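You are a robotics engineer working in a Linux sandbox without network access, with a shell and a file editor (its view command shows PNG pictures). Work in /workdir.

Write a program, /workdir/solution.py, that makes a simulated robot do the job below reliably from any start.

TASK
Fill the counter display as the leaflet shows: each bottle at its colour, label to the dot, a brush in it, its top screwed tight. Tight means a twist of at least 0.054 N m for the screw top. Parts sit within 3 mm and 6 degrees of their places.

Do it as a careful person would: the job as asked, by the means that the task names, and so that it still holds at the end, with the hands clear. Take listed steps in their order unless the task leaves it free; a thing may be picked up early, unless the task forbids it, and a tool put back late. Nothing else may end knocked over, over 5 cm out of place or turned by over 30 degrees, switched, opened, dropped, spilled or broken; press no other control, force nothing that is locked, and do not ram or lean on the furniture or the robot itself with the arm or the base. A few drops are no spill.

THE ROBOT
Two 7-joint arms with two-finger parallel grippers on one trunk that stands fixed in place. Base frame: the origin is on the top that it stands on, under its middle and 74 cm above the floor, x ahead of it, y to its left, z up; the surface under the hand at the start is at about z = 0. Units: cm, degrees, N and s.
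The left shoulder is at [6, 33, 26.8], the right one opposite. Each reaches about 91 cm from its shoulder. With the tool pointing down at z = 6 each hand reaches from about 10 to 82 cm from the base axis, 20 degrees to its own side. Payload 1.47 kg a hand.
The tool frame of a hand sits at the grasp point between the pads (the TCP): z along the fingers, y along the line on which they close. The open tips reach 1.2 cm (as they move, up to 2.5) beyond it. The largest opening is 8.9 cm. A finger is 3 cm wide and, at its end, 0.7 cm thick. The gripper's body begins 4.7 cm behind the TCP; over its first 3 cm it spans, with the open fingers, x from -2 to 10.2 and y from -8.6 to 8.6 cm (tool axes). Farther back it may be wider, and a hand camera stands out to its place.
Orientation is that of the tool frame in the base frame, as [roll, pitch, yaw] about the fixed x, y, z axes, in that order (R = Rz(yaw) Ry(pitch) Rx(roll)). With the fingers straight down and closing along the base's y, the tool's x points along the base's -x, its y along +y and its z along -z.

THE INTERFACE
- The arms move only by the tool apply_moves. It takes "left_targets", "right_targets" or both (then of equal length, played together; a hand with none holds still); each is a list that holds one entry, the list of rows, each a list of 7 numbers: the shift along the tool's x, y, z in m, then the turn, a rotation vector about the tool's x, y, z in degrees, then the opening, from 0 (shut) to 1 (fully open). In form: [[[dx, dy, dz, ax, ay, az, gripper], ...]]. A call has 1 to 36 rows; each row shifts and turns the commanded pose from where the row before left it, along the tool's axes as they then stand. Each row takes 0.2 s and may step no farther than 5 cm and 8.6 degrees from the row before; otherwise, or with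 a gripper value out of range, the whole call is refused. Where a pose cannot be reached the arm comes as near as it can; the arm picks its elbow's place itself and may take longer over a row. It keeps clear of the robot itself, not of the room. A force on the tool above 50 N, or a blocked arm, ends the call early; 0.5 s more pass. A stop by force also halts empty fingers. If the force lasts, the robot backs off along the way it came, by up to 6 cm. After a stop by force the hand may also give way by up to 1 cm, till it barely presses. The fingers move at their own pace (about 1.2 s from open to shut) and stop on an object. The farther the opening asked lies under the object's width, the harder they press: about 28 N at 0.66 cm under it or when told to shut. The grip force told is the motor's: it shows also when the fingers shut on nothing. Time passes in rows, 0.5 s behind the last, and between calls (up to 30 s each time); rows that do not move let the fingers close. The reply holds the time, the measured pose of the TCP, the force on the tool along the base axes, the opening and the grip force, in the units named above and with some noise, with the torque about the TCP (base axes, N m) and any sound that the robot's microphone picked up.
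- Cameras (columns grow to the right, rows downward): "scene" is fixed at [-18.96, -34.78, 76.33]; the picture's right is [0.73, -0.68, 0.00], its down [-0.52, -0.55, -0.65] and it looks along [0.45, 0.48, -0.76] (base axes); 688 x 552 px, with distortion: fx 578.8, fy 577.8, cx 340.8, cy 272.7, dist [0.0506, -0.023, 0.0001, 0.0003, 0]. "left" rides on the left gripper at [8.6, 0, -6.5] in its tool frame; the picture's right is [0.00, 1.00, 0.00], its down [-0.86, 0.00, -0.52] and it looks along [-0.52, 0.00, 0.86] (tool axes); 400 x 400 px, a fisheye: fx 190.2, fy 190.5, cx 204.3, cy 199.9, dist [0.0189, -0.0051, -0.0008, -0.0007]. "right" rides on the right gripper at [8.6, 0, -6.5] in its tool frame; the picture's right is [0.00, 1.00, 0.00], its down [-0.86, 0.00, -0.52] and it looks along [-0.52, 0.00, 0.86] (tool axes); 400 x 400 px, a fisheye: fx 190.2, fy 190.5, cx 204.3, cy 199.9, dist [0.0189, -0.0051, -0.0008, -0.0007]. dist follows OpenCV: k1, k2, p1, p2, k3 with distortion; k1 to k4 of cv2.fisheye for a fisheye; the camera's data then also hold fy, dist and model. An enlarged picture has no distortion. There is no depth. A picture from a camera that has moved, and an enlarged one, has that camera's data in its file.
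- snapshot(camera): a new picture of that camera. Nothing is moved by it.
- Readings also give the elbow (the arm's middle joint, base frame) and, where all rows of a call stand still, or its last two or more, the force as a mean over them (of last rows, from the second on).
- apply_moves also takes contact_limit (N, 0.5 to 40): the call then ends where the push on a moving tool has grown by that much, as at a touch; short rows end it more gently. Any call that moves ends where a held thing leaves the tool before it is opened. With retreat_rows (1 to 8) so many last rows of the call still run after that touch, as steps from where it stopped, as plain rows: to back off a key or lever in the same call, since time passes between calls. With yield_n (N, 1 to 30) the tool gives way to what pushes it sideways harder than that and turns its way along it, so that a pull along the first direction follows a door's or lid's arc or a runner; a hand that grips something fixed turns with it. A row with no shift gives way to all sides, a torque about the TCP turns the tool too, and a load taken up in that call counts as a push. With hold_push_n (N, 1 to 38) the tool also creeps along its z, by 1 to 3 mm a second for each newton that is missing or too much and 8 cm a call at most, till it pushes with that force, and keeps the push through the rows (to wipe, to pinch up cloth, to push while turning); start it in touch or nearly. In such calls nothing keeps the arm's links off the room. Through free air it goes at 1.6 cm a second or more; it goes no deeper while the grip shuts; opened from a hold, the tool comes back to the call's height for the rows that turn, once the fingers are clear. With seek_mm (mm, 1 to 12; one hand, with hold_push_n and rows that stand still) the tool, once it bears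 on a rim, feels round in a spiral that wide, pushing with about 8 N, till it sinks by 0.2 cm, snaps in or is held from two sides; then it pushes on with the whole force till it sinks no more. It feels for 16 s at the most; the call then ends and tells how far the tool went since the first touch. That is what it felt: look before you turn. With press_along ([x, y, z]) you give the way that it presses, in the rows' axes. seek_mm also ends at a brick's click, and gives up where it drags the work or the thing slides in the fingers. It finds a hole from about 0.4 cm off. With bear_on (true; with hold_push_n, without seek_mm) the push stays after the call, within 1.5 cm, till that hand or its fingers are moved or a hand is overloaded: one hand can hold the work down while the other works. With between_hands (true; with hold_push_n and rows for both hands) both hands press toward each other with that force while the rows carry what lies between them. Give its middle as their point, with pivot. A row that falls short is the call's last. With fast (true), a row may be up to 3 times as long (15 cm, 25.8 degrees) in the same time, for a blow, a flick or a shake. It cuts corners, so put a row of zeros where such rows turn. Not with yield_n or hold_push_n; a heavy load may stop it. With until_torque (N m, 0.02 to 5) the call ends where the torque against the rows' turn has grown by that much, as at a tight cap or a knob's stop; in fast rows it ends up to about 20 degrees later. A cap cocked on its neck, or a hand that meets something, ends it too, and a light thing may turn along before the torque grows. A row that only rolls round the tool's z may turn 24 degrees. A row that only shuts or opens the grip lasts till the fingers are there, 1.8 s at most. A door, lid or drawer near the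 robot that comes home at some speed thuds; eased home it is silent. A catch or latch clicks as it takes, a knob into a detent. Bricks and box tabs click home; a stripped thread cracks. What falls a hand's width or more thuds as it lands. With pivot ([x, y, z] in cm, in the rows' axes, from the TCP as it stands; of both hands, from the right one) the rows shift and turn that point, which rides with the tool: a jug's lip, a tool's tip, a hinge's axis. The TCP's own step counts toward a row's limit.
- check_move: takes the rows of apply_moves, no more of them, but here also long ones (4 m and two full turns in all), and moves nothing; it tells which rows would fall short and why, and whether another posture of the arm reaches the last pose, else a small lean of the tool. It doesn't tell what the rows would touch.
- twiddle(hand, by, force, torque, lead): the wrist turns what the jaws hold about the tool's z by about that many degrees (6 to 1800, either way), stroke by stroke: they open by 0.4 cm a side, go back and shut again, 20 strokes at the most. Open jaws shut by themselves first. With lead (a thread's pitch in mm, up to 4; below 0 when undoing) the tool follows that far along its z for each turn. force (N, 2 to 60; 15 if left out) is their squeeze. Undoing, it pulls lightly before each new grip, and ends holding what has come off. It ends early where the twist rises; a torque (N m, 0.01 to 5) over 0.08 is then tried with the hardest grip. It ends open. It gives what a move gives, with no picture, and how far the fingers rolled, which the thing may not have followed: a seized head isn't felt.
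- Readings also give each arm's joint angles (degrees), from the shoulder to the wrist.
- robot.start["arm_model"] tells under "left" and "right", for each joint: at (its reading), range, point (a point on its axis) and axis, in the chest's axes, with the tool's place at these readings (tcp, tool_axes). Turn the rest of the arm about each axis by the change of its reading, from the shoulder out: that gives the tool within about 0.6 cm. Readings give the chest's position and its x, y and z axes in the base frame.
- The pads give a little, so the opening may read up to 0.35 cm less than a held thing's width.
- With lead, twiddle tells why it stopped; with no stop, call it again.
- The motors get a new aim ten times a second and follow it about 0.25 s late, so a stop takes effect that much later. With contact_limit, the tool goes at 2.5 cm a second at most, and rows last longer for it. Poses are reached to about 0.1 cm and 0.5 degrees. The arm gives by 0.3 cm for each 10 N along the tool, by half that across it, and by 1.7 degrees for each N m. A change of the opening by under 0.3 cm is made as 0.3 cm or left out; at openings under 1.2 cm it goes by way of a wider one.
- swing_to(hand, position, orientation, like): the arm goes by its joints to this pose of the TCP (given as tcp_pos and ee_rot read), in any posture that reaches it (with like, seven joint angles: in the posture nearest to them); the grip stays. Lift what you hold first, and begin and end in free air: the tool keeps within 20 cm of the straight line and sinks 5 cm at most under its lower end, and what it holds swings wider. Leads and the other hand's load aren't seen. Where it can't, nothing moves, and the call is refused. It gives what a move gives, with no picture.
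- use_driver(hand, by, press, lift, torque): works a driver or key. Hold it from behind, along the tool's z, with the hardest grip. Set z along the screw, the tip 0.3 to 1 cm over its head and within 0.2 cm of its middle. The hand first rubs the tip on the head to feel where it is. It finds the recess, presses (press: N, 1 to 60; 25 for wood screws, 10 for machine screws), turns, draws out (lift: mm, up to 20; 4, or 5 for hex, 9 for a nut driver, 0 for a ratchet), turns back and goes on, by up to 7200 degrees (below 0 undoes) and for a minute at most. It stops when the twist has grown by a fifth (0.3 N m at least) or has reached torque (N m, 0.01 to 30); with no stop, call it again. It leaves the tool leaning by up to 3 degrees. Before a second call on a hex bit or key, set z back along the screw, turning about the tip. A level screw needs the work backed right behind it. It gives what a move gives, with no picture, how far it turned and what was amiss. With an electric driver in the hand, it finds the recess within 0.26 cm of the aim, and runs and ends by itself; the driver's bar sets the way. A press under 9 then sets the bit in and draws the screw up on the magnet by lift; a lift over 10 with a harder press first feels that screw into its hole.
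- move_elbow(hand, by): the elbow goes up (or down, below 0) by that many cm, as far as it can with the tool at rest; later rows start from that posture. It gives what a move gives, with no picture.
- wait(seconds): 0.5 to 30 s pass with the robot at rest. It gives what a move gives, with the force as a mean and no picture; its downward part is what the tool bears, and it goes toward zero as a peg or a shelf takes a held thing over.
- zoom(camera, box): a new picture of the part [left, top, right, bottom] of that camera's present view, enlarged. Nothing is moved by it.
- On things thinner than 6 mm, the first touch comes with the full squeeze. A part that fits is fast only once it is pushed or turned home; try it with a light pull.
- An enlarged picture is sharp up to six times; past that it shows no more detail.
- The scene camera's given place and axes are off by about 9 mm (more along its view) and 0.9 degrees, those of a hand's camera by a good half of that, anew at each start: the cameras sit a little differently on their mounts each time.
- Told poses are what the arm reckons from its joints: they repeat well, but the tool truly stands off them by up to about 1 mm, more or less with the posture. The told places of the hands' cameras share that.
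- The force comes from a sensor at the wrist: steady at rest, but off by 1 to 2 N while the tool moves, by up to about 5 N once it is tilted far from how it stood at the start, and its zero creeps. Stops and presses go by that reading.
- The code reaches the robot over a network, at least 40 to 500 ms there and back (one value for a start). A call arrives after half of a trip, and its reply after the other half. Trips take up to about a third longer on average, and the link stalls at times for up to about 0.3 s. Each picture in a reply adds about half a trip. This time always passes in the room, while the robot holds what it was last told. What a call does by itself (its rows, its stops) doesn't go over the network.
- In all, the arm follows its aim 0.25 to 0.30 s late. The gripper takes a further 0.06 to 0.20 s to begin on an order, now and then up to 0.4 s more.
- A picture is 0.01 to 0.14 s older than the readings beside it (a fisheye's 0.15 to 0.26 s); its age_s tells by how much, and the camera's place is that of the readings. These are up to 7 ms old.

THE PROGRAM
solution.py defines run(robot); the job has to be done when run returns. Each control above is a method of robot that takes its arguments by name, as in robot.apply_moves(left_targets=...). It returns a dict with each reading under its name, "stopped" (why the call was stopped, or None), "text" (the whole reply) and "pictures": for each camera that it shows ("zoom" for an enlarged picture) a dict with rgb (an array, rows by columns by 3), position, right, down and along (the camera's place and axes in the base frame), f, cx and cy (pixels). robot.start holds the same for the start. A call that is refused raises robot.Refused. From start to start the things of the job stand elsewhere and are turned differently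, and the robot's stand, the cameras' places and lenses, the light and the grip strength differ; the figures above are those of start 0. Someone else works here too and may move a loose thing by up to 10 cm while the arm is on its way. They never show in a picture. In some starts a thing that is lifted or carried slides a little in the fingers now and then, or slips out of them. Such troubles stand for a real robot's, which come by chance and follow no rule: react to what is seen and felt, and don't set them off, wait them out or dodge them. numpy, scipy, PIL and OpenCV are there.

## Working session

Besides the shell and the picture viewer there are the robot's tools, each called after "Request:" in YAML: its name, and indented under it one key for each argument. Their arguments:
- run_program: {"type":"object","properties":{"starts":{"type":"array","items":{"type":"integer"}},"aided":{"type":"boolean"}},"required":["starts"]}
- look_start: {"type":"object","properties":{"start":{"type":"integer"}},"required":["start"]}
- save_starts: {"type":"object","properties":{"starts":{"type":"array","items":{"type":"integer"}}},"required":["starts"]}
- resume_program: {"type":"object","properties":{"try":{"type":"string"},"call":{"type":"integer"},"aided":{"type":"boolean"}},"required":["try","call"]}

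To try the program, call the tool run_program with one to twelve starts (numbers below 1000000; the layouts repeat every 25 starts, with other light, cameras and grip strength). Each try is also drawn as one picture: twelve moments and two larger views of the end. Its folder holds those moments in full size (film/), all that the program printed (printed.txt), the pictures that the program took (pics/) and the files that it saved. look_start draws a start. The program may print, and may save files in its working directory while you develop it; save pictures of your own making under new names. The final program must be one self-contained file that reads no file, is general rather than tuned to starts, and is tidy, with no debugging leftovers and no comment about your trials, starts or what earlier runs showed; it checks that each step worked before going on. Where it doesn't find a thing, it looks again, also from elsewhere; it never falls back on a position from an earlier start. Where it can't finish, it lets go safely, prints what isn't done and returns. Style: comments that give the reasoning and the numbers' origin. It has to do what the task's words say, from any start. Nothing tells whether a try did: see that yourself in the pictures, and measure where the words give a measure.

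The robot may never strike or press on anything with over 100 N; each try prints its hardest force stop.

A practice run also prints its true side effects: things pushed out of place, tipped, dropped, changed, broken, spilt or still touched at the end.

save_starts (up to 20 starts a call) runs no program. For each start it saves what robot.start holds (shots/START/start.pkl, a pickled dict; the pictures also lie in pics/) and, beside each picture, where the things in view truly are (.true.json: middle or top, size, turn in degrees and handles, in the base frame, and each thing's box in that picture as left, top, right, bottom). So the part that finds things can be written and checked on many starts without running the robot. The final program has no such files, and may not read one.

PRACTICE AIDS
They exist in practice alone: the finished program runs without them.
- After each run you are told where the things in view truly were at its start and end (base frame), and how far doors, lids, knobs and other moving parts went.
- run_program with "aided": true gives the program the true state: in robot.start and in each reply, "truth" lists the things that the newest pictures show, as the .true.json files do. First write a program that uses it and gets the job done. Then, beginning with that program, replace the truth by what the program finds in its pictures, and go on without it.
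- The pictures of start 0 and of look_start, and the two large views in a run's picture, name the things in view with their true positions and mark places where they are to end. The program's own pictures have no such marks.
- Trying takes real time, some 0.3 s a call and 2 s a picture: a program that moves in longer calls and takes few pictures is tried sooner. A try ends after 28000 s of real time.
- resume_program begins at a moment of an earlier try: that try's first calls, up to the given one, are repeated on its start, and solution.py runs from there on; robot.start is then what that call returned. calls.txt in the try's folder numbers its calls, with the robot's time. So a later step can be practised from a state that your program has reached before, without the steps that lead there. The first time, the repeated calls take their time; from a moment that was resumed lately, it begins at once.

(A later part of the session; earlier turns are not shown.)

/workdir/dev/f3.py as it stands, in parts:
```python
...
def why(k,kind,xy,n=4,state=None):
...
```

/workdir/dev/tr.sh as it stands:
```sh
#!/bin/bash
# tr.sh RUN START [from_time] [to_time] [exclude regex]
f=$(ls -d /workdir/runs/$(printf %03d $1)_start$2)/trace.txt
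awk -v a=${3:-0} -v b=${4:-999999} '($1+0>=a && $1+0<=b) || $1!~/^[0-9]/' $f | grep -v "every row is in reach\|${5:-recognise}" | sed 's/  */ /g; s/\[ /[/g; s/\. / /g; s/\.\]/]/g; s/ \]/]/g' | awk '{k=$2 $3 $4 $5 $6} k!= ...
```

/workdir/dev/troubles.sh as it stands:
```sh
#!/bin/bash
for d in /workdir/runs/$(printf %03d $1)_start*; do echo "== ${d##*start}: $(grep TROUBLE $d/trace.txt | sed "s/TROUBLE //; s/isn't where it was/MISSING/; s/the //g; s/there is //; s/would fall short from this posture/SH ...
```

Request:
run_program:
  starts: [156,163,200,201,202,204,205,208,210,211,212,216]
  aided: true

```text
start 156: the program ran to its end; ended at 2135 s after 1111 calls; force stops 0; side effects: none; picture: runs/041_start156/film.png
truly, at the start (base frame, cm): counter display middle [15.8, -8.5, 1.1], turned -90.0 degrees; square bottle middle [36.6, 23.6, 2.5], turned 53.0 degrees; bottle brush insert middle [20.8, -28.9, 3.4], turned -95.0 degrees; square bottle middle [14.2, -44.9, 2.5], turned 100.0 degrees; bottle brush insert middle [20.5, -32.4, 3.4], turned -95.0 degrees; square bottle middle [29.6, 16.1, 2.5], turned -104.0 degrees; bottle brush insert middle [20.2, -35.9, 3.4], turned -95.0 degrees; square bottle middle [13.2, 25.0, 2.5], turned -138.0 degrees; bottle brush insert middle [24.8, -29.3, 3.4], turned -95.0 degrees; square bottle middle [29.0, 29.3, 2.5], turned 63.0 degrees; bottle brush insert middle [24.5, -32.8, 3.4], turned -95.0 degrees; square bottle middle [31.6, -42.4, 2.5], turned -114.0 degrees; bottle brush insert middle [24.1, -36.3, 3.4], turned -95.0 degrees; header card middle [35.0, -26.1, 6.1], turned -84.0 degrees; screw top middle [9.4, 13.0, 1.0], turned -80.0 degrees; screw top middle [6.1, 6.3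, 1.7], turned -122.0 degrees
truly, at the end (base frame, cm): counter display middle [15.8, -8.5, 1.1], turned -90.0 degrees; square bottle middle [15.9, 4.0, 3.7], turned -89.0 degrees; square bottle middle [15.9, -1.0, 3.7], turned -90.0 degrees; square bottle middle [15.8, -6.0, 3.7], turned -89.0 degrees; square bottle middle [15.8, -11.0, 3.7], turned -89.0 degrees; square bottle middle [15.7, -16.0, 3.7], turned -90.0 degrees; square bottle middle [15.7, -21.0, 3.7], turned -90.0 degrees; bottle brush insert middle [15.7, -21.1, 4.5], turned -3.0 degrees; header card middle [20.0, -8.5, 6.3], turned -90.0 degrees; screw top middle [15.8, -6.0, 6.7], turned 111.0 degrees; screw top middle [15.9, 4.0, 6.7], turned -54.0 degrees; screw top middle [15.9, -1.0, 6.7], turned -139.0 degrees; screw top middle [15.7, -16.0, 6.7], turned -148.0 degrees; screw top middle [15.8, -11.0, 6.7], turned -28.0 degrees; screw top middle [15.7, -21.0, 6.7], turned 103.0 degrees
The display is filled.

start 163: the program ran to its end; ended at 1957 s after 1221 calls; force stops 0; side effects: none; picture: runs/041_start163/film.png
truly, at the start (base frame, cm): counter display middle [23.2, -0.6, 1.1], turned -85.0 degrees; bottle brush insert middle [22.5, -21.0, 3.4], turned -99.0 degrees; square bottle middle [9.7, -12.7, 2.5], turned 169.0 degrees; bottle brush insert middle [22.0, -24.5, 3.4], turned -99.0 degrees; square bottle middle [14.5, 27.6, 2.5], turned -159.0 degrees; bottle brush insert middle [21.4, -27.9, 3.4], turned -99.0 degrees; square bottle middle [21.1, 33.4, 2.5], turned -99.0 degrees; bottle brush insert middle [26.5, -21.6, 3.4], turned -99.0 degrees; bottle brush insert middle [25.9, -25.1, 3.4], turned -99.0 degrees; square bottle middle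 [25.1, -36.4, 2.5], turned -23.0 degrees; bottle brush insert middle [25.4, -28.6, 3.4], turned -99.0 degrees; header card middle [35.6, -29.7, 6.1], turned -88.0 degrees; screw top middle [12.5, 10.0, 1.0], turned 140.0 degrees; screw top middle [12.5, 21.7, 1.7], turned -62.0 degrees; screw top middle [19.3, 21.4, 1.7], turned -123.0 degrees; screw top middle [31.2, 21.8, 1.0], turned 70.0 degrees
truly, at the end (base frame, cm): counter display middle [23.2, -0.6, 1.1], turned -85.0 degrees; square bottle middle [22.1, 11.8, 3.7], turned -84.0 degrees; square bottle middle [22.6, 6.8, 3.7], turned -84.0 degrees; square bottle middle [23.0, 1.9, 3.7], turned -84.0 degrees; square bottle middle [23.4, -3.1, 3.7], turned -84.0 degrees; square bottle middle [23.9, -8.1, 3.7], turned -84.0 degrees; square bottle middle [24.3, -13.1, 3.7], turned -84.0 degrees; header card middle [27.4, -0.3, 6.3], turned -85.0 degrees; screw top middle [23.0, 1.9, 6.7], turned 113.0 degrees; screw top middle [23.9, -8.1, 6.7], turned -145.0 degrees; screw top middle [22.6, 6.8, 6.7], turned -83.0 degrees; screw top middle [23.4, -3.1, 6.7], turned -89.0 degrees; screw top middle [22.1, 11.8, 6.7], turned -172.0 degrees; screw top middle [24.3, -13.1, 6.7], turned 86.0 degrees
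The display is filled.

start 200: the program ran to its end; ended at 1674 s after 971 calls; force stops 0; side effects: none; picture: runs/041_start200/film.png
truly, at the start (base frame, cm): counter display middle [27.2, 20.8, 1.1], turned -135.0 degrees; square bottle middle [25.1, 67.2, 2.5], turned -108.0 degrees; bottle brush insert middle [19.5, -2.2, 3.4], turned -57.0 degrees; square bottle middle [0.6, -14.2, 2.5], turned -24.0 degrees; bottle brush insert middle [21.4, -5.2, 3.4], turned -57.0 degrees; square bottle middle [38.0, 52.0, 2.5], turned -110.0 degrees; bottle brush insert middle [23.3, -8.1, 3.4], turned -57.0 degrees; square bottle middle [11.8, 56.5, 2.5], turned -119.0 degrees; bottle brush insert middle [22.9, -0.1, 3.4], turned -57.0 degrees; square bottle middle [43.8, 57.1, 2.5], turned 94.0 degrees; bottle brush insert middle [24.8, -3.0, 3.4], turned -57.0 degrees; square bottle middle [17.6, -14.8, 2.5], turned -111.0 degrees; bottle brush insert middle [26.6, -6.0, 3.4], turned -57.0 degrees; header card middle [37.8, -7.2, 6.1], turned -87.0 degrees; screw top middle [13.1, 43.3, 1.7], turned -76.0 degrees; screw top middle [21.1, 50.8, 1.0], turned 136.0 degrees
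truly, at the end (base frame, cm): counter display middle [27.3, 20.8, 1.1], turned -135.0 degrees; square bottle middle [36.2, 29.6, 3.7], turned -135.0 degrees; square bottle middle [32.6, 26.1, 3.7], turned -135.0 degrees; square bottle middle [29.1, 22.6, 3.7], turned -135.0 degrees; square bottle middle [25.5, 19.0, 3.7], turned -135.0 degrees; square bottle middle [21.9, 15.5, 3.7], turned -135.0 degrees; square bottle middle [18.4, 12.0, 3.7], turned -135.0 degrees; header card middle [30.3, 17.9, 6.3], turned -135.0 degrees; screw top middle [25.5, 19.0, 6.7], turned -147.0 degrees; screw top middle [18.4, 12.0, 6.7], turned -98.0 degrees; screw top middle [36.2, 29.6, 6.7], turned 106.0 degrees; screw top middle [29.1, 22.6, 6.7], turned -78.0 degrees; screw top middle [32.6, 26.1, 6.7], turned -81.0 degrees; screw top middle [21.9, 15.5, 6.7], turned -82.0 degrees
The display is filled.

start 201: the program ran to its end; ended at 1857 s after 1061 calls; force stops 0; side effects: none; picture: runs/041_start201/film.png
truly, at the start (base frame, cm): counter display middle [21.3, -11.2, 1.1], turned -87.0 degrees; square bottle middle [19.5, 35.4, 2.5], turned 161.0 degrees; bottle brush insert middle [22.4, -32.7, 3.4], turned -112.0 degrees; square bottle middle [6.2, -50.0, 2.5], turned -22.0 degrees; bottle brush insert middle [21.1, -35.9, 3.4], turned -112.0 degrees; square bottle middle [42.1, 22.1, 2.5], turned -44.0 degrees; bottle brush insert middle [19.7, -39.1, 3.4], turned -112.0 degrees; square bottle middle [32.2, 10.1, 2.5], turned -79.0 degrees; bottle brush insert middle [26.1, -34.2, 3.4], turned -112.0 degrees; square bottle middle [24.3, 26.1, 2.5], turned 70.0 degrees; bottle brush insert middle [24.8, -37.4, 3.4], turned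 -112.0 degrees; square bottle middle [13.9, -47.9, 2.5], turned -60.0 degrees; bottle brush insert middle [23.4, -40.7, 3.4], turned -112.0 degrees; header card middle [34.8, -30.8, 6.1], turned -87.0 degrees; screw top middle [6.4, 6.4, 1.0], turned 139.0 degrees; screw top middle [12.1, 17.4, 1.0], turned 133.0 degrees
truly, at the end (base frame, cm): counter display middle [21.3, -11.2, 1.1], turned -87.0 degrees; square bottle middle [20.7, 1.3, 3.7], turned -86.0 degrees; square bottle middle [20.9, -3.7, 3.7], turned -87.0 degrees; square bottle middle [21.2, -8.7, 3.7], turned -87.0 degrees; square bottle middle [21.4, -13.7, 3.7], turned -87.0 degrees; square bottle middle [21.7, -18.7, 3.7], turned -87.0 degrees; square bottle middle [21.9, -23.6, 3.7], turned -87.0 degrees; header card middle [25.5, -11.1, 6.3], turned -87.0 degrees; screw top middle [21.2, -8.7, 6.7], turned -162.0 degrees; screw top middle [21.7, -18.7, 6.7], turned -52.0 degrees; screw top middle [20.9, -3.7, 6.7], turned 69.0 degrees; screw top middle [21.9, -23.6, 6.7], turned -154.0 degrees; screw top middle [21.4, -13.7, 6.7], turned -53.0 degrees; screw top middle [20.7, 1.3, 6.7], turned 69.0 degrees
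The display is filled.

start 202: the program ran to its end; ended at 1742 s after 1011 calls; force stops 0; side effects: none; picture: runs/041_start202/film.png
truly, at the start (base frame, cm): counter display middle [24.6, -21.0, 1.1], turned -89.0 degrees; square bottle middle [15.9, 20.7, 2.5], turned 162.0 degrees; bottle brush insert middle [14.4, -43.1, 3.4], turned -76.0 degrees; square bottle middle [7.1, -52.6, 2.5], turned -124.0 degrees; bottle brush insert middle [15.2, -46.5, 3.4], turned -76.0 degrees; square bottle middle [26.2, 15.1, 2.5], turned -7.0 degrees; square bottle middle [11.6, 2.9, 2.5], turned -1.0 degrees; bottle brush insert middle [18.2, -42.1, 3.4], turned -76.0 degrees; square bottle middle [38.6, 12.0, 2.5], turned -97.0 degrees; bottle brush insert middle [19.1, -45.5, 3.4], turned -76.0 degrees; square bottle middle [27.5, -63.3, 2.5], turned -164.0 degrees; bottle brush insert middle [19.9, -48.9, 3.4], turned -76.0 degrees; header card middle [37.1, -44.3, 6.1], turned -86.0 degrees; screw top middle [5.5, -10.0, 1.0], turned -164.0 degrees; screw top middle [19.5, 6.4, 1.0], turned 143.0 degrees; screw top middle [29.0, -0.7, 1.0], turned -50.0 degrees
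truly, at the end (base frame, cm): counter display middle [24.6, -21.0, 1.1], turned -89.0 degrees; square bottle middle [24.5, -8.5, 3.7], turned -89.0 degrees; bottle brush insert middle [24.5, -13.5, 4.5], turned 65.0 degrees; square bottle middle [24.5, -13.5, 3.7], turned -89.0 degrees; bottle brush insert middle [24.6, -23.5, 4.5], turned 68.0 degrees; square bottle middle [24.6, -18.5, 3.7], turned -89.0 degrees; bottle brush insert middle [24.8, -33.5, 4.5], turned -24.0 degrees; square bottle middle [24.6, -23.5, 3.7], turned -88.0 degrees; bottle brush insert middle [24.5, -8.6, 4.5], turned 74.0 degrees; square bottle middle [24.6, -28.6, 3.7], turned -88.0 degrees; bottle brush insert middle [24.6, -18.5, 4.5], turned 68.0 degrees; square bottle middle [24.7, -33.6, 3.7], turned -89.0 degrees; bottle brush insert middle [24.7, -28.5, 4.5], turned 5.0 degrees; header card middle [28.8, -21.0, 6.3], turned -89.0 degrees; screw top middle [24.6, -18.5, 6.7], turned 85.0 degrees; screw top middle [24.6, -23.5, 6.7], turned -69.0 degrees
The display is filled.

start 204: the program ran to its end; ended at 1874 s after 996 calls; force stops 0; side effects: none; picture: runs/041_start204/film.png
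truly, at the start (base frame, cm): counter display middle [18.8, -1.0, 1.1], turned -101.0 degrees; square bottle middle [22.9, 37.4, 2.5], turned -25.0 degrees; bottle brush insert middle [18.5, -23.7, 3.4], turned -80.0 degrees; square bottle middle [12.1, -42.5, 2.5], turned -11.0 degrees; bottle brush insert middle [19.1, -27.1, 3.4], turned -80.0 degrees; square bottle middle [39.6, 20.1, 2.5], turned 2.0 degrees; bottle brush insert middle [19.7, -30.6, 3.4], turned -80.0 degrees; square bottle middle [18.5, 32.2, 2.5], turned -84.0 degrees; bottle brush insert middle [22.4, -23.0, 3.4], turned -80.0 degrees; square bottle middle [30.5, 41.6, 2.5], turned -14.0 degrees; bottle brush insert middle [23.0, -26.4, 3.4], turned -80.0 degrees; square bottle middle [31.4, -38.4, 2.5], turned -168.0 degrees; bottle brush insert middle [23.6, -29.9, 3.4], turned -80.0 degrees; header card middle [38.7, -17.8, 6.1], turned -102.0 degrees; screw top middle [21.2, 20.9, 1.7], turned -104.0 degrees; screw top middle [14.8, 23.1, 1.7], turned -96.0 degrees
truly, at the end (base frame, cm): counter display middle [18.9, -1.0, 1.1], turned -101.0 degrees; square bottle middle [21.2, 11.2, 3.7], turned -100.0 degrees; bottle brush insert middle [20.3, 6.4, 4.5], turned -3.0 degrees; square bottle middle [20.3, 6.4, 3.7], turned -100.0 degrees; bottle brush insert middle [18.4, -3.5, 4.5], turned -10.0 degrees; square bottle middle [19.3, 1.4, 3.7], turned -100.0 degrees; bottle brush insert middle [16.5, -13.3, 4.5], turned -8.0 degrees; square bottle middle [18.4, -3.5, 3.7], turned -101.0 degrees; bottle brush insert middle [21.2, 11.2, 4.5], turned -9.0 degrees; square bottle middle [17.5, -8.4, 3.7], turned -100.0 degrees; bottle brush insert middle [19.3, 1.5, 4.5], turned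 -10.0 degrees; square bottle middle [16.5, -13.3, 3.7], turned -100.0 degrees; bottle brush insert middle [17.5, -8.4, 4.5], turned -10.0 degrees; header card middle [23.0, -1.8, 6.3], turned -101.0 degrees; screw top middle [20.3, 6.4, 6.7], turned -53.0 degrees; screw top middle [19.3, 1.4, 6.7], turned -163.0 degrees
The display is filled.

start 205: the program ran to its end; ended at 1859 s after 1120 calls; force stops 0; side effects: none; picture: runs/041_start205/film.png
truly, at the start (base frame, cm): counter display middle [16.5, 16.2, 1.1], turned 19.0 degrees; square bottle middle [4.3, 49.5, 2.5], turned 76.0 degrees; bottle brush insert middle [16.4, -7.6, 3.4], turned -96.0 degrees; square bottle middle [-5.0, -9.9, 2.5], turned 55.0 degrees; bottle brush insert middle [16.0, -11.1, 3.4], turned -96.0 degrees; square bottle middle [21.1, 48.4, 2.5], turned 54.0 degrees; bottle brush insert middle [15.6, -14.6, 3.4], turned -96.0 degrees; square bottle middle [4.5, 42.6, 2.5], turned -80.0 degrees; bottle brush insert middle [20.4, -8.0, 3.4], turned -96.0 degrees; square bottle middle [27.0, 56.4, 2.5], turned -173.0 degrees; bottle brush insert middle [20.0, -11.5, 3.4], turned -96.0 degrees; square bottle middle [16.1, -28.7, 2.5], turned -150.0 degrees; bottle brush insert middle [19.6, -15.0, 3.4], turned -96.0 degrees; header card middle [30.5, -11.5, 6.1], turned -71.0 degrees; screw top middle [18.1, 39.5, 1.7], turned -109.0 degrees; screw top middle [-1.9, 40.6, 1.0], turned 9.0 degrees
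truly, at the end (base frame, cm): counter display middle [16.5, 16.1, 1.1], turned 19.0 degrees; square bottle middle [4.8, 12.0, 3.7], turned 20.0 degrees; square bottle middle [9.5, 13.6, 3.7], turned 20.0 degrees; square bottle middle [14.2, 15.3, 3.7], turned 20.0 degrees; square bottle middle [18.9, 17.0, 3.7], turned 20.0 degrees; square bottle middle [23.6, 18.6, 3.7], turned 20.0 degrees; square bottle middle [28.3, 20.3, 3.7], turned 20.0 degrees; header card middle [15.2, 20.2, 6.3], turned 19.0 degrees; screw top middle [14.2, 15.3, 6.7], turned 152.0 degrees; screw top middle [28.3, 20.3, 6.7], turned 74.0 degrees; screw top middle [4.8, 12.0, 6.7], turned 158.0 degrees; screw top middle [18.9, 17.0, 6.7], turned -64.0 degrees; screw top middle [9.5, 13.6, 6.7], turned -22.0 degrees; screw top middle [23.6, 18.6, 6.7], turned -69.0 degrees
The display is filled.

start 208: the program ran to its end; ended at 2193 s after 1049 calls; force stops 0; side effects: none; picture: runs/041_start208/film.png
truly, at the start (base frame, cm): counter display middle [25.1, 10.1, 1.1], turned -150.0 degrees; square bottle middle [16.0, 46.9, 2.5], turned 136.0 degrees; bottle brush insert middle [18.2, -16.7, 3.4], turned -58.0 degrees; square bottle middle [19.2, -38.6, 2.5], turned 120.0 degrees; bottle brush insert middle [20.1, -19.7, 3.4], turned -58.0 degrees; square bottle middle [39.6, 43.2, 2.5], turned -95.0 degrees; bottle brush insert middle [21.9, -22.6, 3.4], turned -58.0 degrees; square bottle middle [25.7, 45.0, 2.5], turned 58.0 degrees; bottle brush insert middle [21.7, -14.6, 3.4], turned -58.0 degrees; square bottle middle [34.7, 54.7, 2.5], turned 66.0 degrees; bottle brush insert middle [23.5, -17.5, 3.4], turned -58.0 degrees; square bottle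 middle [28.8, -29.7, 2.5], turned 146.0 degrees; bottle brush insert middle [25.3, -20.5, 3.4], turned -58.0 degrees; header card middle [37.0, -13.8, 6.1], turned -95.0 degrees; screw top middle [16.7, 37.4, 1.0], turned -14.0 degrees; screw top middle [4.1, 19.4, 1.0], turned 73.0 degrees
truly, at the end (base frame, cm): counter display middle [25.1, 10.1, 1.1], turned -150.0 degrees; square bottle middle [35.9, 16.4, 3.7], turned -149.0 degrees; square bottle middle [31.6, 13.9, 3.7], turned -149.0 degrees; bottle brush insert middle [18.6, 6.3, 4.5], turned -34.0 degrees; square bottle middle [27.3, 11.3, 3.7], turned -149.0 degrees; square bottle middle [22.9, 8.8, 3.7], turned -149.0 degrees; square bottle middle [18.6, 6.3, 3.7], turned -149.0 degrees; square bottle middle [14.3, 3.8, 3.7], turned -149.0 degrees; bottle brush insert middle [23.0, 8.8, 4.5], turned -1.0 degrees; header card middle [27.3, 6.5, 6.3], turned -150.0 degrees; screw top middle [18.6, 6.3, 6.7], turned -73.0 degrees; screw top middle [35.9, 16.4, 6.7], turned -51.0 degrees; screw top middle [27.3, 11.3, 6.7], turned -24.0 degrees; screw top middle [22.9, 8.8, 6.7], turned 131.0 degrees; screw top middle [31.6, 13.9, 6.7], turned -97.0 degrees; screw top middle [14.3, 3.8, 6.7], turned -69.0 degrees
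The display is filled.

start 210: the program ran to its end; ended at 1660 s after 1084 calls; force stops 0; side effects: none; picture: runs/041_start210/film.png
truly, at the start (base frame, cm): counter display middle [18.9, 8.9, 1.1], turned -89.0 degrees; square bottle middle [11.8, 47.5, 2.5], turned 19.0 degrees; bottle brush insert middle [18.2, -16.1, 3.4], turned -69.0 degrees; square bottle middle [7.6, -21.1, 2.5], turned -91.0 degrees; bottle brush insert middle [19.5, -19.4, 3.4], turned -69.0 degrees; square bottle middle [36.7, 40.1, 2.5], turned -50.0 degrees; bottle brush insert middle [20.8, -22.6, 3.4], turned -69.0 degrees; square bottle middle [20.2, 39.9, 2.5], turned -147.0 degrees; bottle brush insert middle [21.9, -14.7, 3.4], turned -69.0 degrees; square bottle middle [42.7, 42.1, 2.5], turned 26.0 degrees; bottle brush insert middle [23.2, -17.9, 3.4], turned -69.0 degrees; square bottle middle [19.5, -34.9, 2.5], turned 119.0 degrees; bottle brush insert middle [24.5, -21.2, 3.4], turned -69.0 degrees; header card middle [37.7, -8.7, 6.1], turned -94.0 degrees; screw top middle [4.9, 21.4, 1.0], turned -41.0 degrees; screw top middle [19.1, 32.7, 1.0], turned -149.0 degrees
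truly, at the end (base frame, cm): counter display middle [18.9, 9.0, 1.1], turned -89.0 degrees; square bottle middle [18.6, 21.4, 3.7], turned -88.0 degrees; square bottle middle [18.8, 16.5, 3.7], turned -88.0 degrees; square bottle middle [18.9, 11.4, 3.7], turned -88.0 degrees; square bottle middle [19.0, 6.4, 3.7], turned -88.0 degrees; square bottle middle [19.1, 1.4, 3.7], turned -88.0 degrees; square bottle middle [19.3, -3.5, 3.7], turned -88.0 degrees; header card middle [23.1, 9.1, 6.3], turned -88.0 degrees; screw top middle [18.9, 11.4, 6.7], turned 171.0 degrees; screw top middle [18.8, 16.5, 6.7], turned -112.0 degrees; screw top middle [19.0, 6.4, 6.7], turned -113.0 degrees; screw top middle [18.6, 21.4, 6.7], turned 33.0 degrees; screw top middle [19.1, 1.4, 6.7], turned -84.0 degrees; screw top middle [19.3, -3.5, 6.7], turned -40.0 degrees
The display is filled.

start 211: the program ran to its end; ended at 1750 s after 1064 calls; force stops 0; side effects: none; picture: runs/041_start211/film.png
truly, at the start (base frame, cm): counter display middle [20.1, 8.9, 1.1], turned -88.0 degrees; square bottle middle [15.4, 57.4, 2.5], turned -84.0 degrees; bottle brush insert middle [15.2, -13.7, 3.4], turned -81.0 degrees; square bottle middle [9.5, -22.3, 2.5], turned 25.0 degrees; bottle brush insert middle [15.8, -17.2, 3.4], turned -81.0 degrees; square bottle middle [38.9, 33.6, 2.5], turned -96.0 degrees; bottle brush insert middle [16.3, -20.6, 3.4], turned -81.0 degrees; square bottle middle [19.7, 41.3, 2.5], turned 177.0 degrees; bottle brush insert middle [19.1, -13.1, 3.4], turned -81.0 degrees; square bottle middle [33.8, 38.9, 2.5], turned 101.0 degrees; bottle brush insert middle [19.7, -16.5, 3.4], turned -81.0 degrees; square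 bottle middle [36.7, -37.1, 2.5], turned 7.0 degrees; bottle brush insert middle [20.3, -20.0, 3.4], turned -81.0 degrees; header card middle [36.1, -5.7, 6.1], turned -61.0 degrees; screw top middle [4.1, 19.7, 1.0], turned 106.0 degrees; screw top middle [15.0, 35.0, 1.0], turned 102.0 degrees
truly, at the end (base frame, cm): counter display middle [20.2, 8.6, 1.1], turned -88.0 degrees; square bottle middle [19.6, 21.1, 3.7], turned -87.0 degrees; bottle brush insert middle [19.8, 16.1, 4.5], turned -55.0 degrees; square bottle middle [19.9, 16.1, 3.7], turned -87.0 degrees; bottle brush insert middle [20.2, 6.1, 4.5], turned -114.0 degrees; square bottle middle [20.1, 11.1, 3.7], turned -87.0 degrees; bottle brush insert middle [20.6, -3.9, 4.5], turned -117.0 degrees; square bottle middle [20.2, 6.1, 3.7], turned -87.0 degrees; square bottle middle [20.5, 1.1, 3.7], turned -87.0 degrees; square bottle middle [20.6, -3.9, 3.7], turned -88.0 degrees; header card middle [36.1, -5.7, 6.1], turned -61.0 degrees; screw top middle [19.6, 21.1, 6.7], turned -114.0 degrees; screw top middle [15.0, 35.0, 1.0], turned 102.0 degrees; screw top middle [19.9, 16.1, 6.7], turned -17.0 degrees; screw top middle [20.2, 6.1, 6.7], turned -85.0 degrees; screw top middle [20.5, 1.1, 6.7], turned -64.0 degrees
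Not done: 1 x top, 1 x card, as a top can't be found or brought to its place.

start 212: the program ran to its end; ended at 1992 s after 1080 calls; force stops 0; side effects: none; picture: runs/041_start212/film.png
truly, at the start (base frame, cm): counter display middle [23.5, -20.0, 1.1], turned -90.0 degrees; bottle brush insert middle [21.2, -41.9, 3.4], turned -97.0 degrees; square bottle middle [24.9, -59.2, 2.5], turned 70.0 degrees; bottle brush insert middle [20.7, -45.4, 3.4], turned -97.0 degrees; square bottle middle [26.8, 12.1, 2.5], turned 7.0 degrees; bottle brush insert middle [20.3, -48.9, 3.4], turned -97.0 degrees; square bottle middle [10.4, 2.6, 2.5], turned 124.0 degrees; bottle brush insert middle [25.1, -42.4, 3.4], turned -97.0 degrees; square bottle middle [28.6, 19.6, 2.5], turned 153.0 degrees; bottle brush insert middle [24.7, -45.9, 3.4], turned -97.0 degrees; square bottle middle [17.2, -57.9, 2.5], turned -37.0 degrees; bottle brush insert middle [24.3, -49.4, 3.4], turned -97.0 degrees; header card middle [31.9, -47.7, 6.1], turned -91.0 degrees; screw top middle [11.5, -9.1, 1.0], turned 104.0 degrees; screw top middle [18.1, 0.5, 1.0], turned 141.0 degrees; screw top middle [27.5, 4.3, 1.7], turned -102.0 degrees
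truly, at the end (base frame, cm): counter display middle [23.5, -20.0, 1.1], turned -90.0 degrees; square bottle middle [23.5, -7.5, 3.7], turned -89.0 degrees; bottle brush insert middle [23.6, -7.5, 4.5], turned 2.0 degrees; square bottle middle [23.5, -12.5, 3.7], turned -89.0 degrees; bottle brush insert middle [23.6, -17.5, 4.5], turned -27.0 degrees; square bottle middle [23.5, -17.5, 3.7], turned -89.0 degrees; bottle brush insert middle [23.5, -27.5, 4.5], turned -31.0 degrees; square bottle middle [23.5, -22.5, 3.7], turned -89.0 degrees; bottle brush insert middle [23.6, -12.5, 4.5], turned -89.0 degrees; square bottle middle [23.5, -27.5, 3.7], turned -89.0 degrees; bottle brush insert middle [23.6, -22.5, 4.5], turned -27.0 degrees; square bottle middle [23.5, -32.5, 3.7], turned -89.0 degrees; bottle brush insert middle [23.5, -32.5, 4.5], turned -57.0 degrees; header card middle [27.7, -20.1, 6.3], turned -90.0 degrees; screw top middle [23.5, -17.5, 6.7], turned -65.0 degrees; screw top middle [23.5, -12.5, 6.7], turned 173.0 degrees
The display is filled.

start 216: the program ran to its end; ended at 2540 s after 1385 calls; force stops 0; side effects: none; picture: runs/041_start216/film.png
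truly, at the start (base frame, cm): counter display middle [17.3, -18.7, 1.1], turned 7.0 degrees; square bottle middle [17.1, 29.4, 2.5], turned 2.0 degrees; bottle brush insert middle [20.4, -37.6, 3.4], turned -78.0 degrees; square bottle middle [26.9, -55.0, 2.5], turned -89.0 degrees; bottle brush insert middle [21.2, -41.0, 3.4], turned -78.0 degrees; square bottle middle [30.9, 11.2, 2.5], turned 35.0 degrees; bottle brush insert middle [21.9, -44.4, 3.4], turned -78.0 degrees; square bottle middle [17.8, 17.8, 2.5], turned 104.0 degrees; bottle brush insert middle [24.4, -36.7, 3.4], turned -78.0 degrees; square bottle middle [28.8, 26.0, 2.5], turned -124.0 degrees; bottle brush insert middle [25.1, -40.2, 3.4], turned -78.0 degrees; square bottle middle [20.1, -58.2, 2.5], turned -123.0 degrees; bottle brush insert middle [25.8, -43.6, 3.4], turned -78.0 degrees; header card middle [36.5, -38.5, 6.1], turned -58.0 degrees; screw top middle [17.0, -0.8, 1.0], turned 16.0 degrees; screw top middle [9.1, 1.5, 1.0], turned -179.0 degrees
truly, at the end (base frame, cm): counter display middle [17.4, -18.7, 1.1], turned 7.0 degrees; square bottle middle [4.9, -20.2, 3.7], turned 8.0 degrees; bottle brush insert middle [4.9, -20.2, 4.5], turned -78.0 degrees; square bottle middle [9.9, -19.6, 3.7], turned 8.0 degrees; bottle brush insert middle [14.8, -19.0, 4.5], turned -49.0 degrees; square bottle middle [14.9, -19.0, 3.7], turned 8.0 degrees; bottle brush insert middle [29.7, -17.1, 4.5], turned -80.0 degrees; square bottle middle [19.8, -18.4, 3.7], turned 8.0 degrees; bottle brush insert middle [9.9, -19.6, 4.5], turned -139.0 degrees; square bottle middle [24.8, -17.7, 3.7], turned 8.0 degrees; bottle brush insert middle [19.8, -18.4, 4.5], turned -80.0 degrees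; square bottle middle [29.7, -17.1, 3.7], turned 8.0 degrees; bottle brush insert middle [24.7, -17.7, 4.5], turned -80.0 degrees; header card middle [16.8, -14.6, 6.3], turned 7.0 degrees; screw top middle [9.9, -19.6, 6.7], turned 147.0 degrees; screw top middle [14.9, -19.0, 6.7], turned -17.0 degrees
The display is filled.
```

```bash
cd /workdir/dev; W=700 ./troubles.sh 41; grep -h "GLITCH\|CRASH\|OTHER POST" ../runs/041*/trace.txt | cut -c1-200; grep -c "^" ../runs/041*/trace.txt | head -0; for d in ../runs/041*; do grep -h "END real" $d/trace.txt; done
```

```text
== 156: 631 a bottle MISSING;675 a display MISSING;1797 a top MISSING;
== 163: 229 a bottle MISSING;258,294,
== 200: 
== 201: 
== 202: 
== 204: 
== 205: 422 a bottle MISSING;1366 left arm SHORT;
== 208: 1507 a top MISSING;
== 210: 293 a bottle MISSING;
== 211: 1565 left arm SHORT;1576,1590,1601,1617,1624,1647,1658,1677,1700,1709,1722,1730,
== 212: 276 a bottle MISSING;1661 a top doesn't get tight;
== 216: 592 a bottle MISSING;2382 card doesn't go down into slot;2482,
1641 OTHER POSTURE [-67.14 104.87 127.32 113.72 -29.53 147.39 -88.98] [ -87.6   70.9  112.5  118.7  -28.4  128.3 -126.5]
2135 END real 1607.79 cpu 176.7
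1957 END real 1649.3 cpu 213.84
1674 END real 1490.19 cpu 174.39
1857 END real 1510.6 cpu 154.69
1742 END real 1359.79 cpu 117.32
1874 END real 1541.14 cpu 178.5
1859 END real 1606.13 cpu 197.09
2192 END real 1655.75 cpu 209.62
1660 END real 1505.66 cpu 175.8
1750 END real 1539.29 cpu 208.12
1992 END real 1508.75 cpu 151.11
2540 END real 1931.33 cpu 268.5
```

```bash
cd /workdir/dev; W=330 ./tr.sh 41 211 1500 1750 "recognise" | head -50
```

```text
1526 TEXT apply_moves ['stopped in row 13 (right hand): the torque grew by the amount asked; the commanded pose is now the measured one']
1532 screw tight 713.4 [0 0.03 0.05 0.08 0.09]
1538 DONE top 5 (array([-0.91, 19.84, -0.5]), -114.0, 0)
1544 marks top [nan 0.01]
1544 plan shift 7.0
1544 TAKE top 5 [14.99 35.07 0.95] left lean 90.0 [48 26 -58 142 15 85 162]
1565 confirm top 0.89 [-0.04 -0.04 0] 0.06 0.89
1565 TEXT check_move ["left hand would fall short: row 5 (row 5: the arm would meet the robot's body; short by 0.3 cm and 0.0 degrees; another posture of the arm reaches the last pose)"]
1565 TROUBLE the left arm would fall short from this posture
1565 plan shift inf
1565 TAKE top 5 [14.95 35.02 0.95] left lean 90.0 [-90 -22 80 154 17 78 162]
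1576 confirm top 0.93 [0.03 -0.01 0] 0.22 0.97
1576 TEXT check_move ["left hand would fall short: row 5 (row 5: the arm would meet the robot's body; short by 1.4 cm and 0.0 degrees; another posture of the arm reaches the last pose)"]
1576 TROUBLE the left arm would fall short from this posture
1576 plan shift inf
1576 TAKE top 5 [14.97 35.01 0.95] left lean 90.0 [-72 26 58 142 -15 85 -162]
1590 confirm top 0.89 [-0.03 -0.01 0] 0.07 0.9
1590 TEXT check_move ["left hand would fall short: row 6 (row 6: the arm would meet the robot's body; short by 1.4 cm and 0.0 degrees; another posture of the arm reaches the last pose)"]
1590 TROUBLE the left arm would fall short from this posture
1590 plan shift inf
1590 TAKE top 5 [14.95 35 0.95] left lean 90.0 [65 -22 -80 154 -17 78 -162]
1601 confirm top 0.93 [0.01 0.02 0] 0.19 0.97
1601 TEXT check_move ["left hand would fall short: row 5 (row 5: the arm would meet the robot's body; short by 1.3 cm and 0.0 degrees; another posture of the arm reaches the last pose)"]
1601 TROUBLE the left arm would fall short from this posture
1601 plan shift inf
1601 TAKE top 5 [14.96 35.02 0.95] left lean 90.0 [69 67 -78 138 38 104 132]
1617 confirm top 0.93 [-0.01 0.03 0] 0.05 0.9
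1617 TEXT check_move ["left hand would fall short: row 6 (row 6: the arm would meet the robot's body; short by 1.4 cm and 0.0 degrees; another posture of the arm reaches the last pose)"]
1617 TROUBLE the left arm would fall short from this posture
1617 plan shift inf
1617 TAKE top 5 [14.94 35.05 0.95] left lean 90.0 [90 22 -100 154 17 78 162]
1624 confirm top 0.92 [0.06 -0 0] 0.21 0.97
1624 TEXT check_move ["left hand would fall short: row 5 (row 5: the arm would meet the robot's body; short by 1.4 cm and 0.0 degrees; another posture of the arm reaches the last pose)"]
1624 TROUBLE the left arm would fall short from this posture
1624 plan shift inf
1624 TAKE top 5 [15 35.04 0.95] left lean 90.0 [-97 105 86 134 -49 129 -108]
1641 OTHER POSTURE [-67.14 104.87 127.32 113.72 -29.53 147.39 -88.98] [-87.6 70.9 112.5 118.7 -28.4 128.3 -126.5]
1647 confirm top 0.9 [-0.04 -0.05 0] 0.25 0.89
1647 TEXT check_move ["left hand would fall short: row 6, 7 (row 6: the arm would meet the robot's body; short by 1.5 cm and 0.0 degrees; another posture of the arm reaches the last pose)"]
1647 TROUBLE the left arm would fall short from this posture
1647 plan shift inf
1647 TAKE top 5 [14.96 35 0.95] left lean 90.0 [-112 29 97 153 -22 81 -156]
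1658 confirm top 0.92 [0 0 0] 0.35 0.97
1658 TEXT check_move ["left hand would fall short: row 5 (row 5: the arm would meet the robot's body; short by 1.4 cm and 0.0 degrees; another posture of the arm reaches the last pose)"]
1658 TROUBLE the left arm would fall short from this posture
1658 plan shift inf
1658 TAKE top 5 [14.95 35 0.95] left lean 90.0 [83 -105 -94 134 -49 129 -108]
1677 confirm top 0.9 [-0.05 -0.01 0] 0.5 0.9
1677 TEXT check_move ["left hand would fall short: row 6, 7 (row 6: the arm would meet the robot's body; short by 1.6 cm and 0.0 degrees; another posture of the arm reaches the last pose)"]
1677 TROUBLE the left arm would fall short from this posture
```

```bash
cd /workdir/dev; W=170 ./tr.sh 41 216 2290 2600 "recognise" | head -90
```

```text
2293 DONE top 6 (array([-14.92, -1.86, -0.5]), -17.0, 0)
2293 plan home 2.3
2293 TAKE card 0 [36.84 -38.57 6.1] right lean 0.03 [-10 -28 0 151 0 57 48]
2304 confirm card 0.98 [-0.23 0.1 0] 0.02 0.91
2311 gripped card right 0.17 [-0.03 -0.01 0.01]
2313 PUT home 2.3 [16.78 -14.55 0.8] [60 -56 0 161 0 75 52]
2317 dots [1, 2, 3] [-0.01 -0.06 0] -0.03
2334 card heights {np.float64(-1.0): np.float64(-0.020926824421366952), np.float64(1.0): np.float64(0.03506477319753465)} 0.2
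2339 corner 0.0 [6.54 -0.02 -0.44]
2344 wall -0.04 [8.04 -0.03 -0.38] [-1 -0.6 0.7]
2345 pressed [-0.4 -0.6 0.6] [0.07 -0.06 -0.02]
2349 level 0.12 0 [8.16 0.02 -0.47] [-7.84 -0.01 -0.39] [-0.7 -0.4 0.7] [0.07 -0.09 0]
2353 card down 0.42 [0.2 -0.6 1.3] [0.04 -0.06 0.01]
2355 pressed [-0.5 -0.5 0.6] [0.07 -0.02 -0.01]
2358 level 0.2 0 [8.18 -0.08 -0.46] [-7.82 -0.05 -0.18] [-0.7 -0.6 0.9] [0.07 -0.04 -0.01]
2360 pressed [-2.7 -0.2 0.9] [0.16 0.1 -0.11]
2364 level 0.15 0.4 [8.2 -0.03 -0.46] [-7.8 -0.14 -0.38] [-2.5 0.3 0.5] [0.15 0.29 -0.15]
2367 card down 0.46 [-0.3 0 1.6] [0.13 -0.01 -0.05]
2369 pressed [-1.1 -1 1] [-0.05 -0.04 -0.01]
2373 level 0.15 -0.4 [8.14 -0.05 -0.51] [-7.86 0.01 -0.43] [-0.4 -0.5 0.7] [0.06 -0.06 0]
2376 card down 0.48 [2.4 -1.3 1.5] [-0.04 -0.22 0.09]
2378 pressed [-1.2 -0.4 0.1] [0.01 0.05 -0.02]
2381 level 0.3 0 [8.2 -0.06 -0.57] [-7.79 -0.06 0.02] [-2.3 -0.6 0.2] [0.04 0.15 -0.03]
2382 TROUBLE the card doesn't go down into the slot
2382 PUT home 2.3 [16.79 -14.49 0.8] [60 -56 0 161 -0 75 53]
2384 dots [1, 2, 3] [0.01 0.01 0] -0.01
2401 card heights {np.float64(-1.0): np.float64(0.4487752040169837), np.float64(1.0): np.float64(0.1281166248156147)} -1.15
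2404 corner 0.0 [6.57 0.02 -0.01]
2408 corner -0.06 [6.49 -0.09 -0.01]
2413 corner 0.1 [6.52 0.06 -0.01]
2417 corner 0.14 [6.49 0.19 -0.03]
2421 corner -0.03 [6.52 -0.09 0.01]
2425 corner -0.17 [6.48 -0.13 -0.03]
2430 corner -0.02 [6.5 -0.07 0]
2434 corner 0.12 [6.52 0.05 -0.02]
2438 corner -0.22 [6.56 -0.21 -0.02]
2443 corner 0.12 [6.55 0.08 -0.28]
2448 corner 0.26 [6.54 0.25 -0.01]
2453 corner -0.02 [6.54 0.01 -0.57]
2458 wall -0.18 [8.18 -0.01 -0.55] [-0.9 -0.5 0.5]
2460 pressed [-3 -0.9 2.1] [0.03 0.09 -0.01]
2462 level 0.12 0 [8.19 0.04 -0.53] [-7.79 -0.07 0.35] [-0.8 -0.9 1] [0.06 -0.04 -0.03]
2463 pressed [-4.3 -0.4 0.9] [0.05 0.28 0.02]
2465 level 0.2 0 [8.24 -0 -0.57] [-7.74 -0.01 0.25] [-4 -0.7 2] [0.08 0.25 0.01]
2466 pressed [-5.4 -0.6 1.1] [0.07 0.38 0]
2470 level 0.15 0.4 [8.39 -0.03 -0.5] [-7.61 -0.09 -0.35] [-4.2 -0.3 1.3] [0.11 0.17 -0.01]
2472 card down 0.68 [-0.8 -1.2 -0.1] [0.01 -0.02 -0.05]
2474 pressed [-2.4 -1.2 -0.2] [0.05 0.12 -0.03]
2476 level 0.15 -0.4 [8.4 0.02 -0.41] [-7.59 0.08 0.16] [-2.1 -1.2 0.2] [0.06 0.11 -0.01]
2478 pressed [-6.5 -1.4 3.6] [0.02 0.37 -0.02]
2481 level 0.3 0 [8.47 0.02 -0.47] [-7.52 0.04 -0] [-5 -1.1 1.8] [0.02 0.23 -0.01]
2482 TROUBLE the card doesn't go down into the slot
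2482 PUT home 2.3 [16.78 -14.5 0.8] [60 -55 -1 160 -0 75 52]
2484 dots [1, 2, 3] [0.01 0.01 0] -0.0
2502 card heights {np.float64(-1.0): np.float64(-0.20248121104017436), np.float64(1.0): np.float64(0.18576408039427417)} 1.39
2506 corner 0.0 [6.53 -0.05 -0.44]
2512 wall -0.48 [8.48 -0.03 -0.41] [-1.7 -0.6 0.6]
2514 pressed [-3.3 -0.6 2] [0.09 0.06 0.01]
2518 level 0.12 0 [8.54 -0.04 -0.52] [-7.46 -0.04 -0.45] [-1.3 -0.3 0.5] [0.05 -0.06 0]
2522 card down 0.06 [-0.8 -0.9 1.4] [0.12 -0.18 -0.01]
2526 DONE card 1 (array([0.03, -0.08, 0]), 7.0, 0)
2536 REPORT square bottle (-0.1 0.1 z3.7 y1 t0) (-0.1 0.1 z3.7 y1 t0) (-0.0 0.1 z3.7 y1 t0) (-0.1 0.1 z3.7 y1 t0) (-0.0 0.2 z3.7 y1 t0) (-0.1 0.2 z3.7 y1 t0)
2536 REPORT bottle brush insert (-0.1 0.1 z4.5 y-85 t0) (-0.1 0.1 z4.5 y-56 t0) (-0.1 0.2 z4.5 y-87 t0) (-0.1 0.1 z4.5 y-146 t0) (-0.1 0.1 z4.5 y-87 t0) (-0.1 0.2 z4.5 y-
2536 REPORT screw top (-0.1 0.1 z6.7 y140 t0) (-0.0 0.1 z6.7 y-24 t0)
2536 REPORT header card (-0.1 0.0 z6.3 y0 t0)
2540 END real 1931.33 cpu 268.5
```

```bash
cd /workdir/runs; for d in 035* 036* 040* 041*; do echo -n "${d#*start}: "; grep -h "card down\| level \| corner " $d/trace.txt | awk '$2=="corner"{c++} $2=="level"{l++} $2=="card"{s=s" "$4} END{print "corners",c,"levels",l,"down",s}'; done | awk '{printf "%-52s%s",$0,(NR%3?"":"\n")}'; echo; grep -h "card down" 035*/trace.txt 036*/trace.txt 041*/trace.txt | sed 's/  */ /g' | cut -d' ' -f4- | head -40 | awk '{printf "%-55s%s",$0,(NR%3?"":"\n")}'
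```

```text
126: corners  levels  down                          130: corners 3 levels 1 down  -0.01                 132: corners  levels  down                          
133: corners 1 levels 1 down  0.01                  134: corners  levels  down                          136: corners 1 levels 1 down  0.0                   
138: corners  levels  down                          140: corners  levels  down                          141: corners 1 levels 2 down  0.04                  
143: corners 4 levels 6 down  0.79 0.01             148: corners 4 levels 1 down  0.01                  149: corners  levels  down                          
150: corners 1 levels 1 down  0.01                  151: corners 2 levels 1 down  0.03                  152: corners 1 levels 1 down  0.03                  
153: corners 1 levels 1 down  0.0                   154: corners 1 levels 1 down  0.0                   156: corners  levels  down                          
157: corners  levels  down                          159: corners 1 levels 1 down  -0.02                 160: corners 1 levels 3 down  0.71 0.01             
163: corners  levels  down                          165: corners 2 levels 1 down  0.02                  174: corners 1 levels 1 down  0.05                  
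150: corners 1 levels 2 down  0.02                  151: corners  levels  down                          152: corners  levels  down                          
153: corners  levels  down                          157: corners  levels  down                          159: corners  levels  down                          
156: corners 1 levels 1 down  0.01                  163: corners 2 levels 3 down  0.2 0.04              200: corners 1 levels 1 down  0.02                  
201: corners 2 levels 1 down  0.01                  202: corners 1 levels 1 down  0.03                  204: corners 2 levels 1 down  -0.0                  
205: corners 2 levels 1 down  0.04                  208: corners 1 levels 1 down  0.0                   210: corners 1 levels 3 down  0.08                  
211: corners  levels  down                          212: corners 1 levels 1 down  0.04                  216: corners 14 levels 11 down  0.42 0.46 0.48 0.68 0.06

-0.01 [ 1.4 -0.3 0.8] [0.05 0.08 0. ]                  0.01 [-0.9 -0.5 0.7] [ 0.1 -0.14 -0.01]                0.0 [ 0.3 0.1 -0.3] [-0.04 0.03 0.01]                  
0.04 [-1.9 -1. 0.7] [ 0.12 0.02 -0.03]                 0.79 [-0.2 0.8 -1.3] [ 0.35 0.08 -0.03]                0.01 [ 0. -0.2 -0.4] [ 0.23 0.08 -0.02]                
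0.01 [-0.2 1.1 -1. ] [-0.2 0.02 0.01]                  0.01 [-0.9 0.9 0.1] [-0.2 0.01 -0.01]                  0.03 [0.1 1.4 0.9] [ 0.07 -0.01 0. ]                   
0.03 [0. 0.7 0.7] [0.06 0.02 0.01]                     0.0 [ 0.1 -1.1 1.4] [ 0. 0.06 -0.01]                   0.0 [-0.6 0. -0.7] [0.02 0.01 0.03]                    
-0.02 [-1.6 -0.5 0.5] [ 0.12 -0.16 0.02]               0.71 [ 1. -4.8 0.7] [-0.15 0.16 0.02]                  0.01 [ 0.2 -1. 0.3] [ 0.14 0.19 -0.13]                 
0.02 [-1.7 -1.2 0.8] [ 0.45 -0.25 0.01]                0.05 [0.2 0.7 0.7] [ 0.09 0.11 -0.02]                  0.01 [ 0.1 -0.5 1. ] [-0.11 0.02 0.01]                 
0.2 [-0.8 -1.8 0.6] [-0.18 -0.17 -0.02]                0.04 [-1.1 0.5 0.9] [-0.08 -0.03 -0.09]                0.02 [ 0.2 -0.1 0.7] [ 0.03 0.07 -0.02]                
0.01 [1.1 0.3 1.6] [-0.01 0.17 0.06]                   0.03 [-0.7 0.3 0.5] [ 0. -0.05 0.01]                   -0.0 [0.3 0.5 0.5] [-0.24 0.11 -0.03]                  
0.04 [-0.4 0.1 0.4] [-0.13 0.05 0.03]                  0.0 [ 0.9 -0.5 1.6] [-0.04 0.24 -0.01]                 0.08 [-0.5 -2.2 -0.2] [ 0.04 0.12 -0.05]               
0.04 [0.6 0.4 1.4] [ 0.2 0.01 -0.03]                   0.42 [ 0.2 -0.6 1.3] [ 0.04 -0.06 0.01]                0.46 [-0.3 0. 1.6] [ 0.13 -0.01 -0.05]                 
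0.48 [ 2.4 -1.3 1.5] [-0.04 -0.22 0.09]                0.68 [-0.8 -1.2 -0.1] [ 0.01 -0.02 -0.05]              0.06 [-0.8 -0.9 1.4] [ 0.12 -0.18 -0.01]               
```

```bash
cd /workdir/dev; ls ../runs/041_start211/*.pkl | head -5; cat > h3.py <<'EOF'
from f3 import *
why(11,'top',(15,35),14,('/workdir/runs/041_start211','trouble_15'))
EOF
python3 h3.py; grep -h "TAKE top.*\[1[45]\.[0-9]* *3[45]" ../runs/0*start111/trace.txt ../runs/0*start136/trace.txt ../runs/0*start11/trace.txt 2>/dev/null -A3 | cut -c1-200 | head -30
```

```text
../runs/041_start211/log.pkl
../runs/041_start211/state_seen_231.pkl
../runs/041_start211/state_trouble_1564.pkl
../runs/041_start211/state_trouble_1576.pkl
../runs/041_start211/state_trouble_1590.pkl
L 11 top [14.95 35.02  0.95] yaw -77 axis [ 0.21 -0.98 -0.  ] near: [] display [17.02  8.63  0.  ] -87 furn 19.6
   ok 5.2 l w3.4 lean58 h12 hand 0.3/0.1 arm 0.3/0.1 [ -86.   38.   65.  152.  -29.   80. -150.]
   ok 7.1 l w3.4 lean45 h12 hand 0.3/-0.1 arm 0.3/-0.1 [ 101.  -88. -105.  148.  123.  -89.   78.]
   no l w3.4 lean25 h12 hand 0.3/-0.4 arm 0.3/-0.2 [  57.   48.  -83.  161. -131.  -54.  114.]
   no l w3.4 lean45 h12 hand -0.7/-0.1 arm -0.7/-0.1 [-18.  -2.   5. 165.   0.  62.  -0.]
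   no l w3.3 lean58 h72 hand 0.2/-1.7 arm 0.2/-1.7 [-157.   90.   70.  155.  -53.  101. -107.]
   no l w2.7 lean58 h87 hand 0.0/-1.8 arm 0.0/-1.6 [-140.  110.   73.  148.  123.  -89.  100.]
   no l w3.3 lean58 h-47 hand -0.8/-1.9 arm -0.4/-1.8 [ -68.   96.   76.  151.  -62.  132. -127.]
   no r w3.3 lean58 h-47 hand -0.8/-1.9 arm -0.4/-1.8 [-130.  -53. -152.   93.   70.   33. -129.]
   no l w3.3 lean45 h72 hand -0.7/-2.0 arm -0.7/-1.8 [  56.  -96. -101.  154.  122.  -81.  -81.]
   no l w3.3 lean45 h72 hand 0.2/-2.0 arm 0.2/-1.8 [  56.  -96. -101.  154.  122.  -81.   99.]
   no l w3.3 lean45 h-47 hand 0.2/-2.2 arm 0.2/-1.9 [ -87.   20.  105.  169.  -36.   69. -171.]
   no r w3.3 lean45 h-47 hand 0.2/-2.2 arm -0.5/-1.9 [ 18. 101.  84.  90. -78.  44. -33.]
   no l w1.9 lean52 h102 hand -2.2/-2.2 arm -2.2/-2.2 [ 145.  -52.  132.  152. -130.  -67.  139.]
   no l w1.9 lean52 h102 hand 0.2/-2.2 arm 0.2/-2.2 [-146.   85.   72.  152.  130.  -67.   91.]
   no l w3.3 lean45 h-47 hand -2.3/-2.2 arm -2.3/-1.9 [-79.  38.  92. 167. -49.  81.  21.]
   no r w3.3 lean45 h-47 hand -2.3/-2.2 arm -2.3/-1.9 [ 18. 101.  84.  90. -78.  44. 147.]
1833 TAKE top 5 [15.07 34.95  0.95] left lean 90.0 [ -72.   26.   58.  141.  -15.   85. -162.]
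1845 confirm top 0.89 [-0.06  0.07  0.  ] 0.06 0.9
1845   TEXT check_move ["left hand would fall short: row 6 (row 6: the arm would meet the robot's body; short by 1.5 cm and 0.0 degrees; another posture of the arm reaches the last pose)"]
1845 TROUBLE the left arm would fall short from this posture
--
1845 TAKE top 5 [15.02 35.01  0.95] left lean 90.0 [ 48.  26. -58. 141.  15.  85. 162.]
1863 confirm top 0.89 [-0.06 -0.01  0.  ] 0.25 0.9
1863   TEXT check_move ['every row is in reach']
1870 gripped top left 3.4 [0.01 0.05 0.  ]
```

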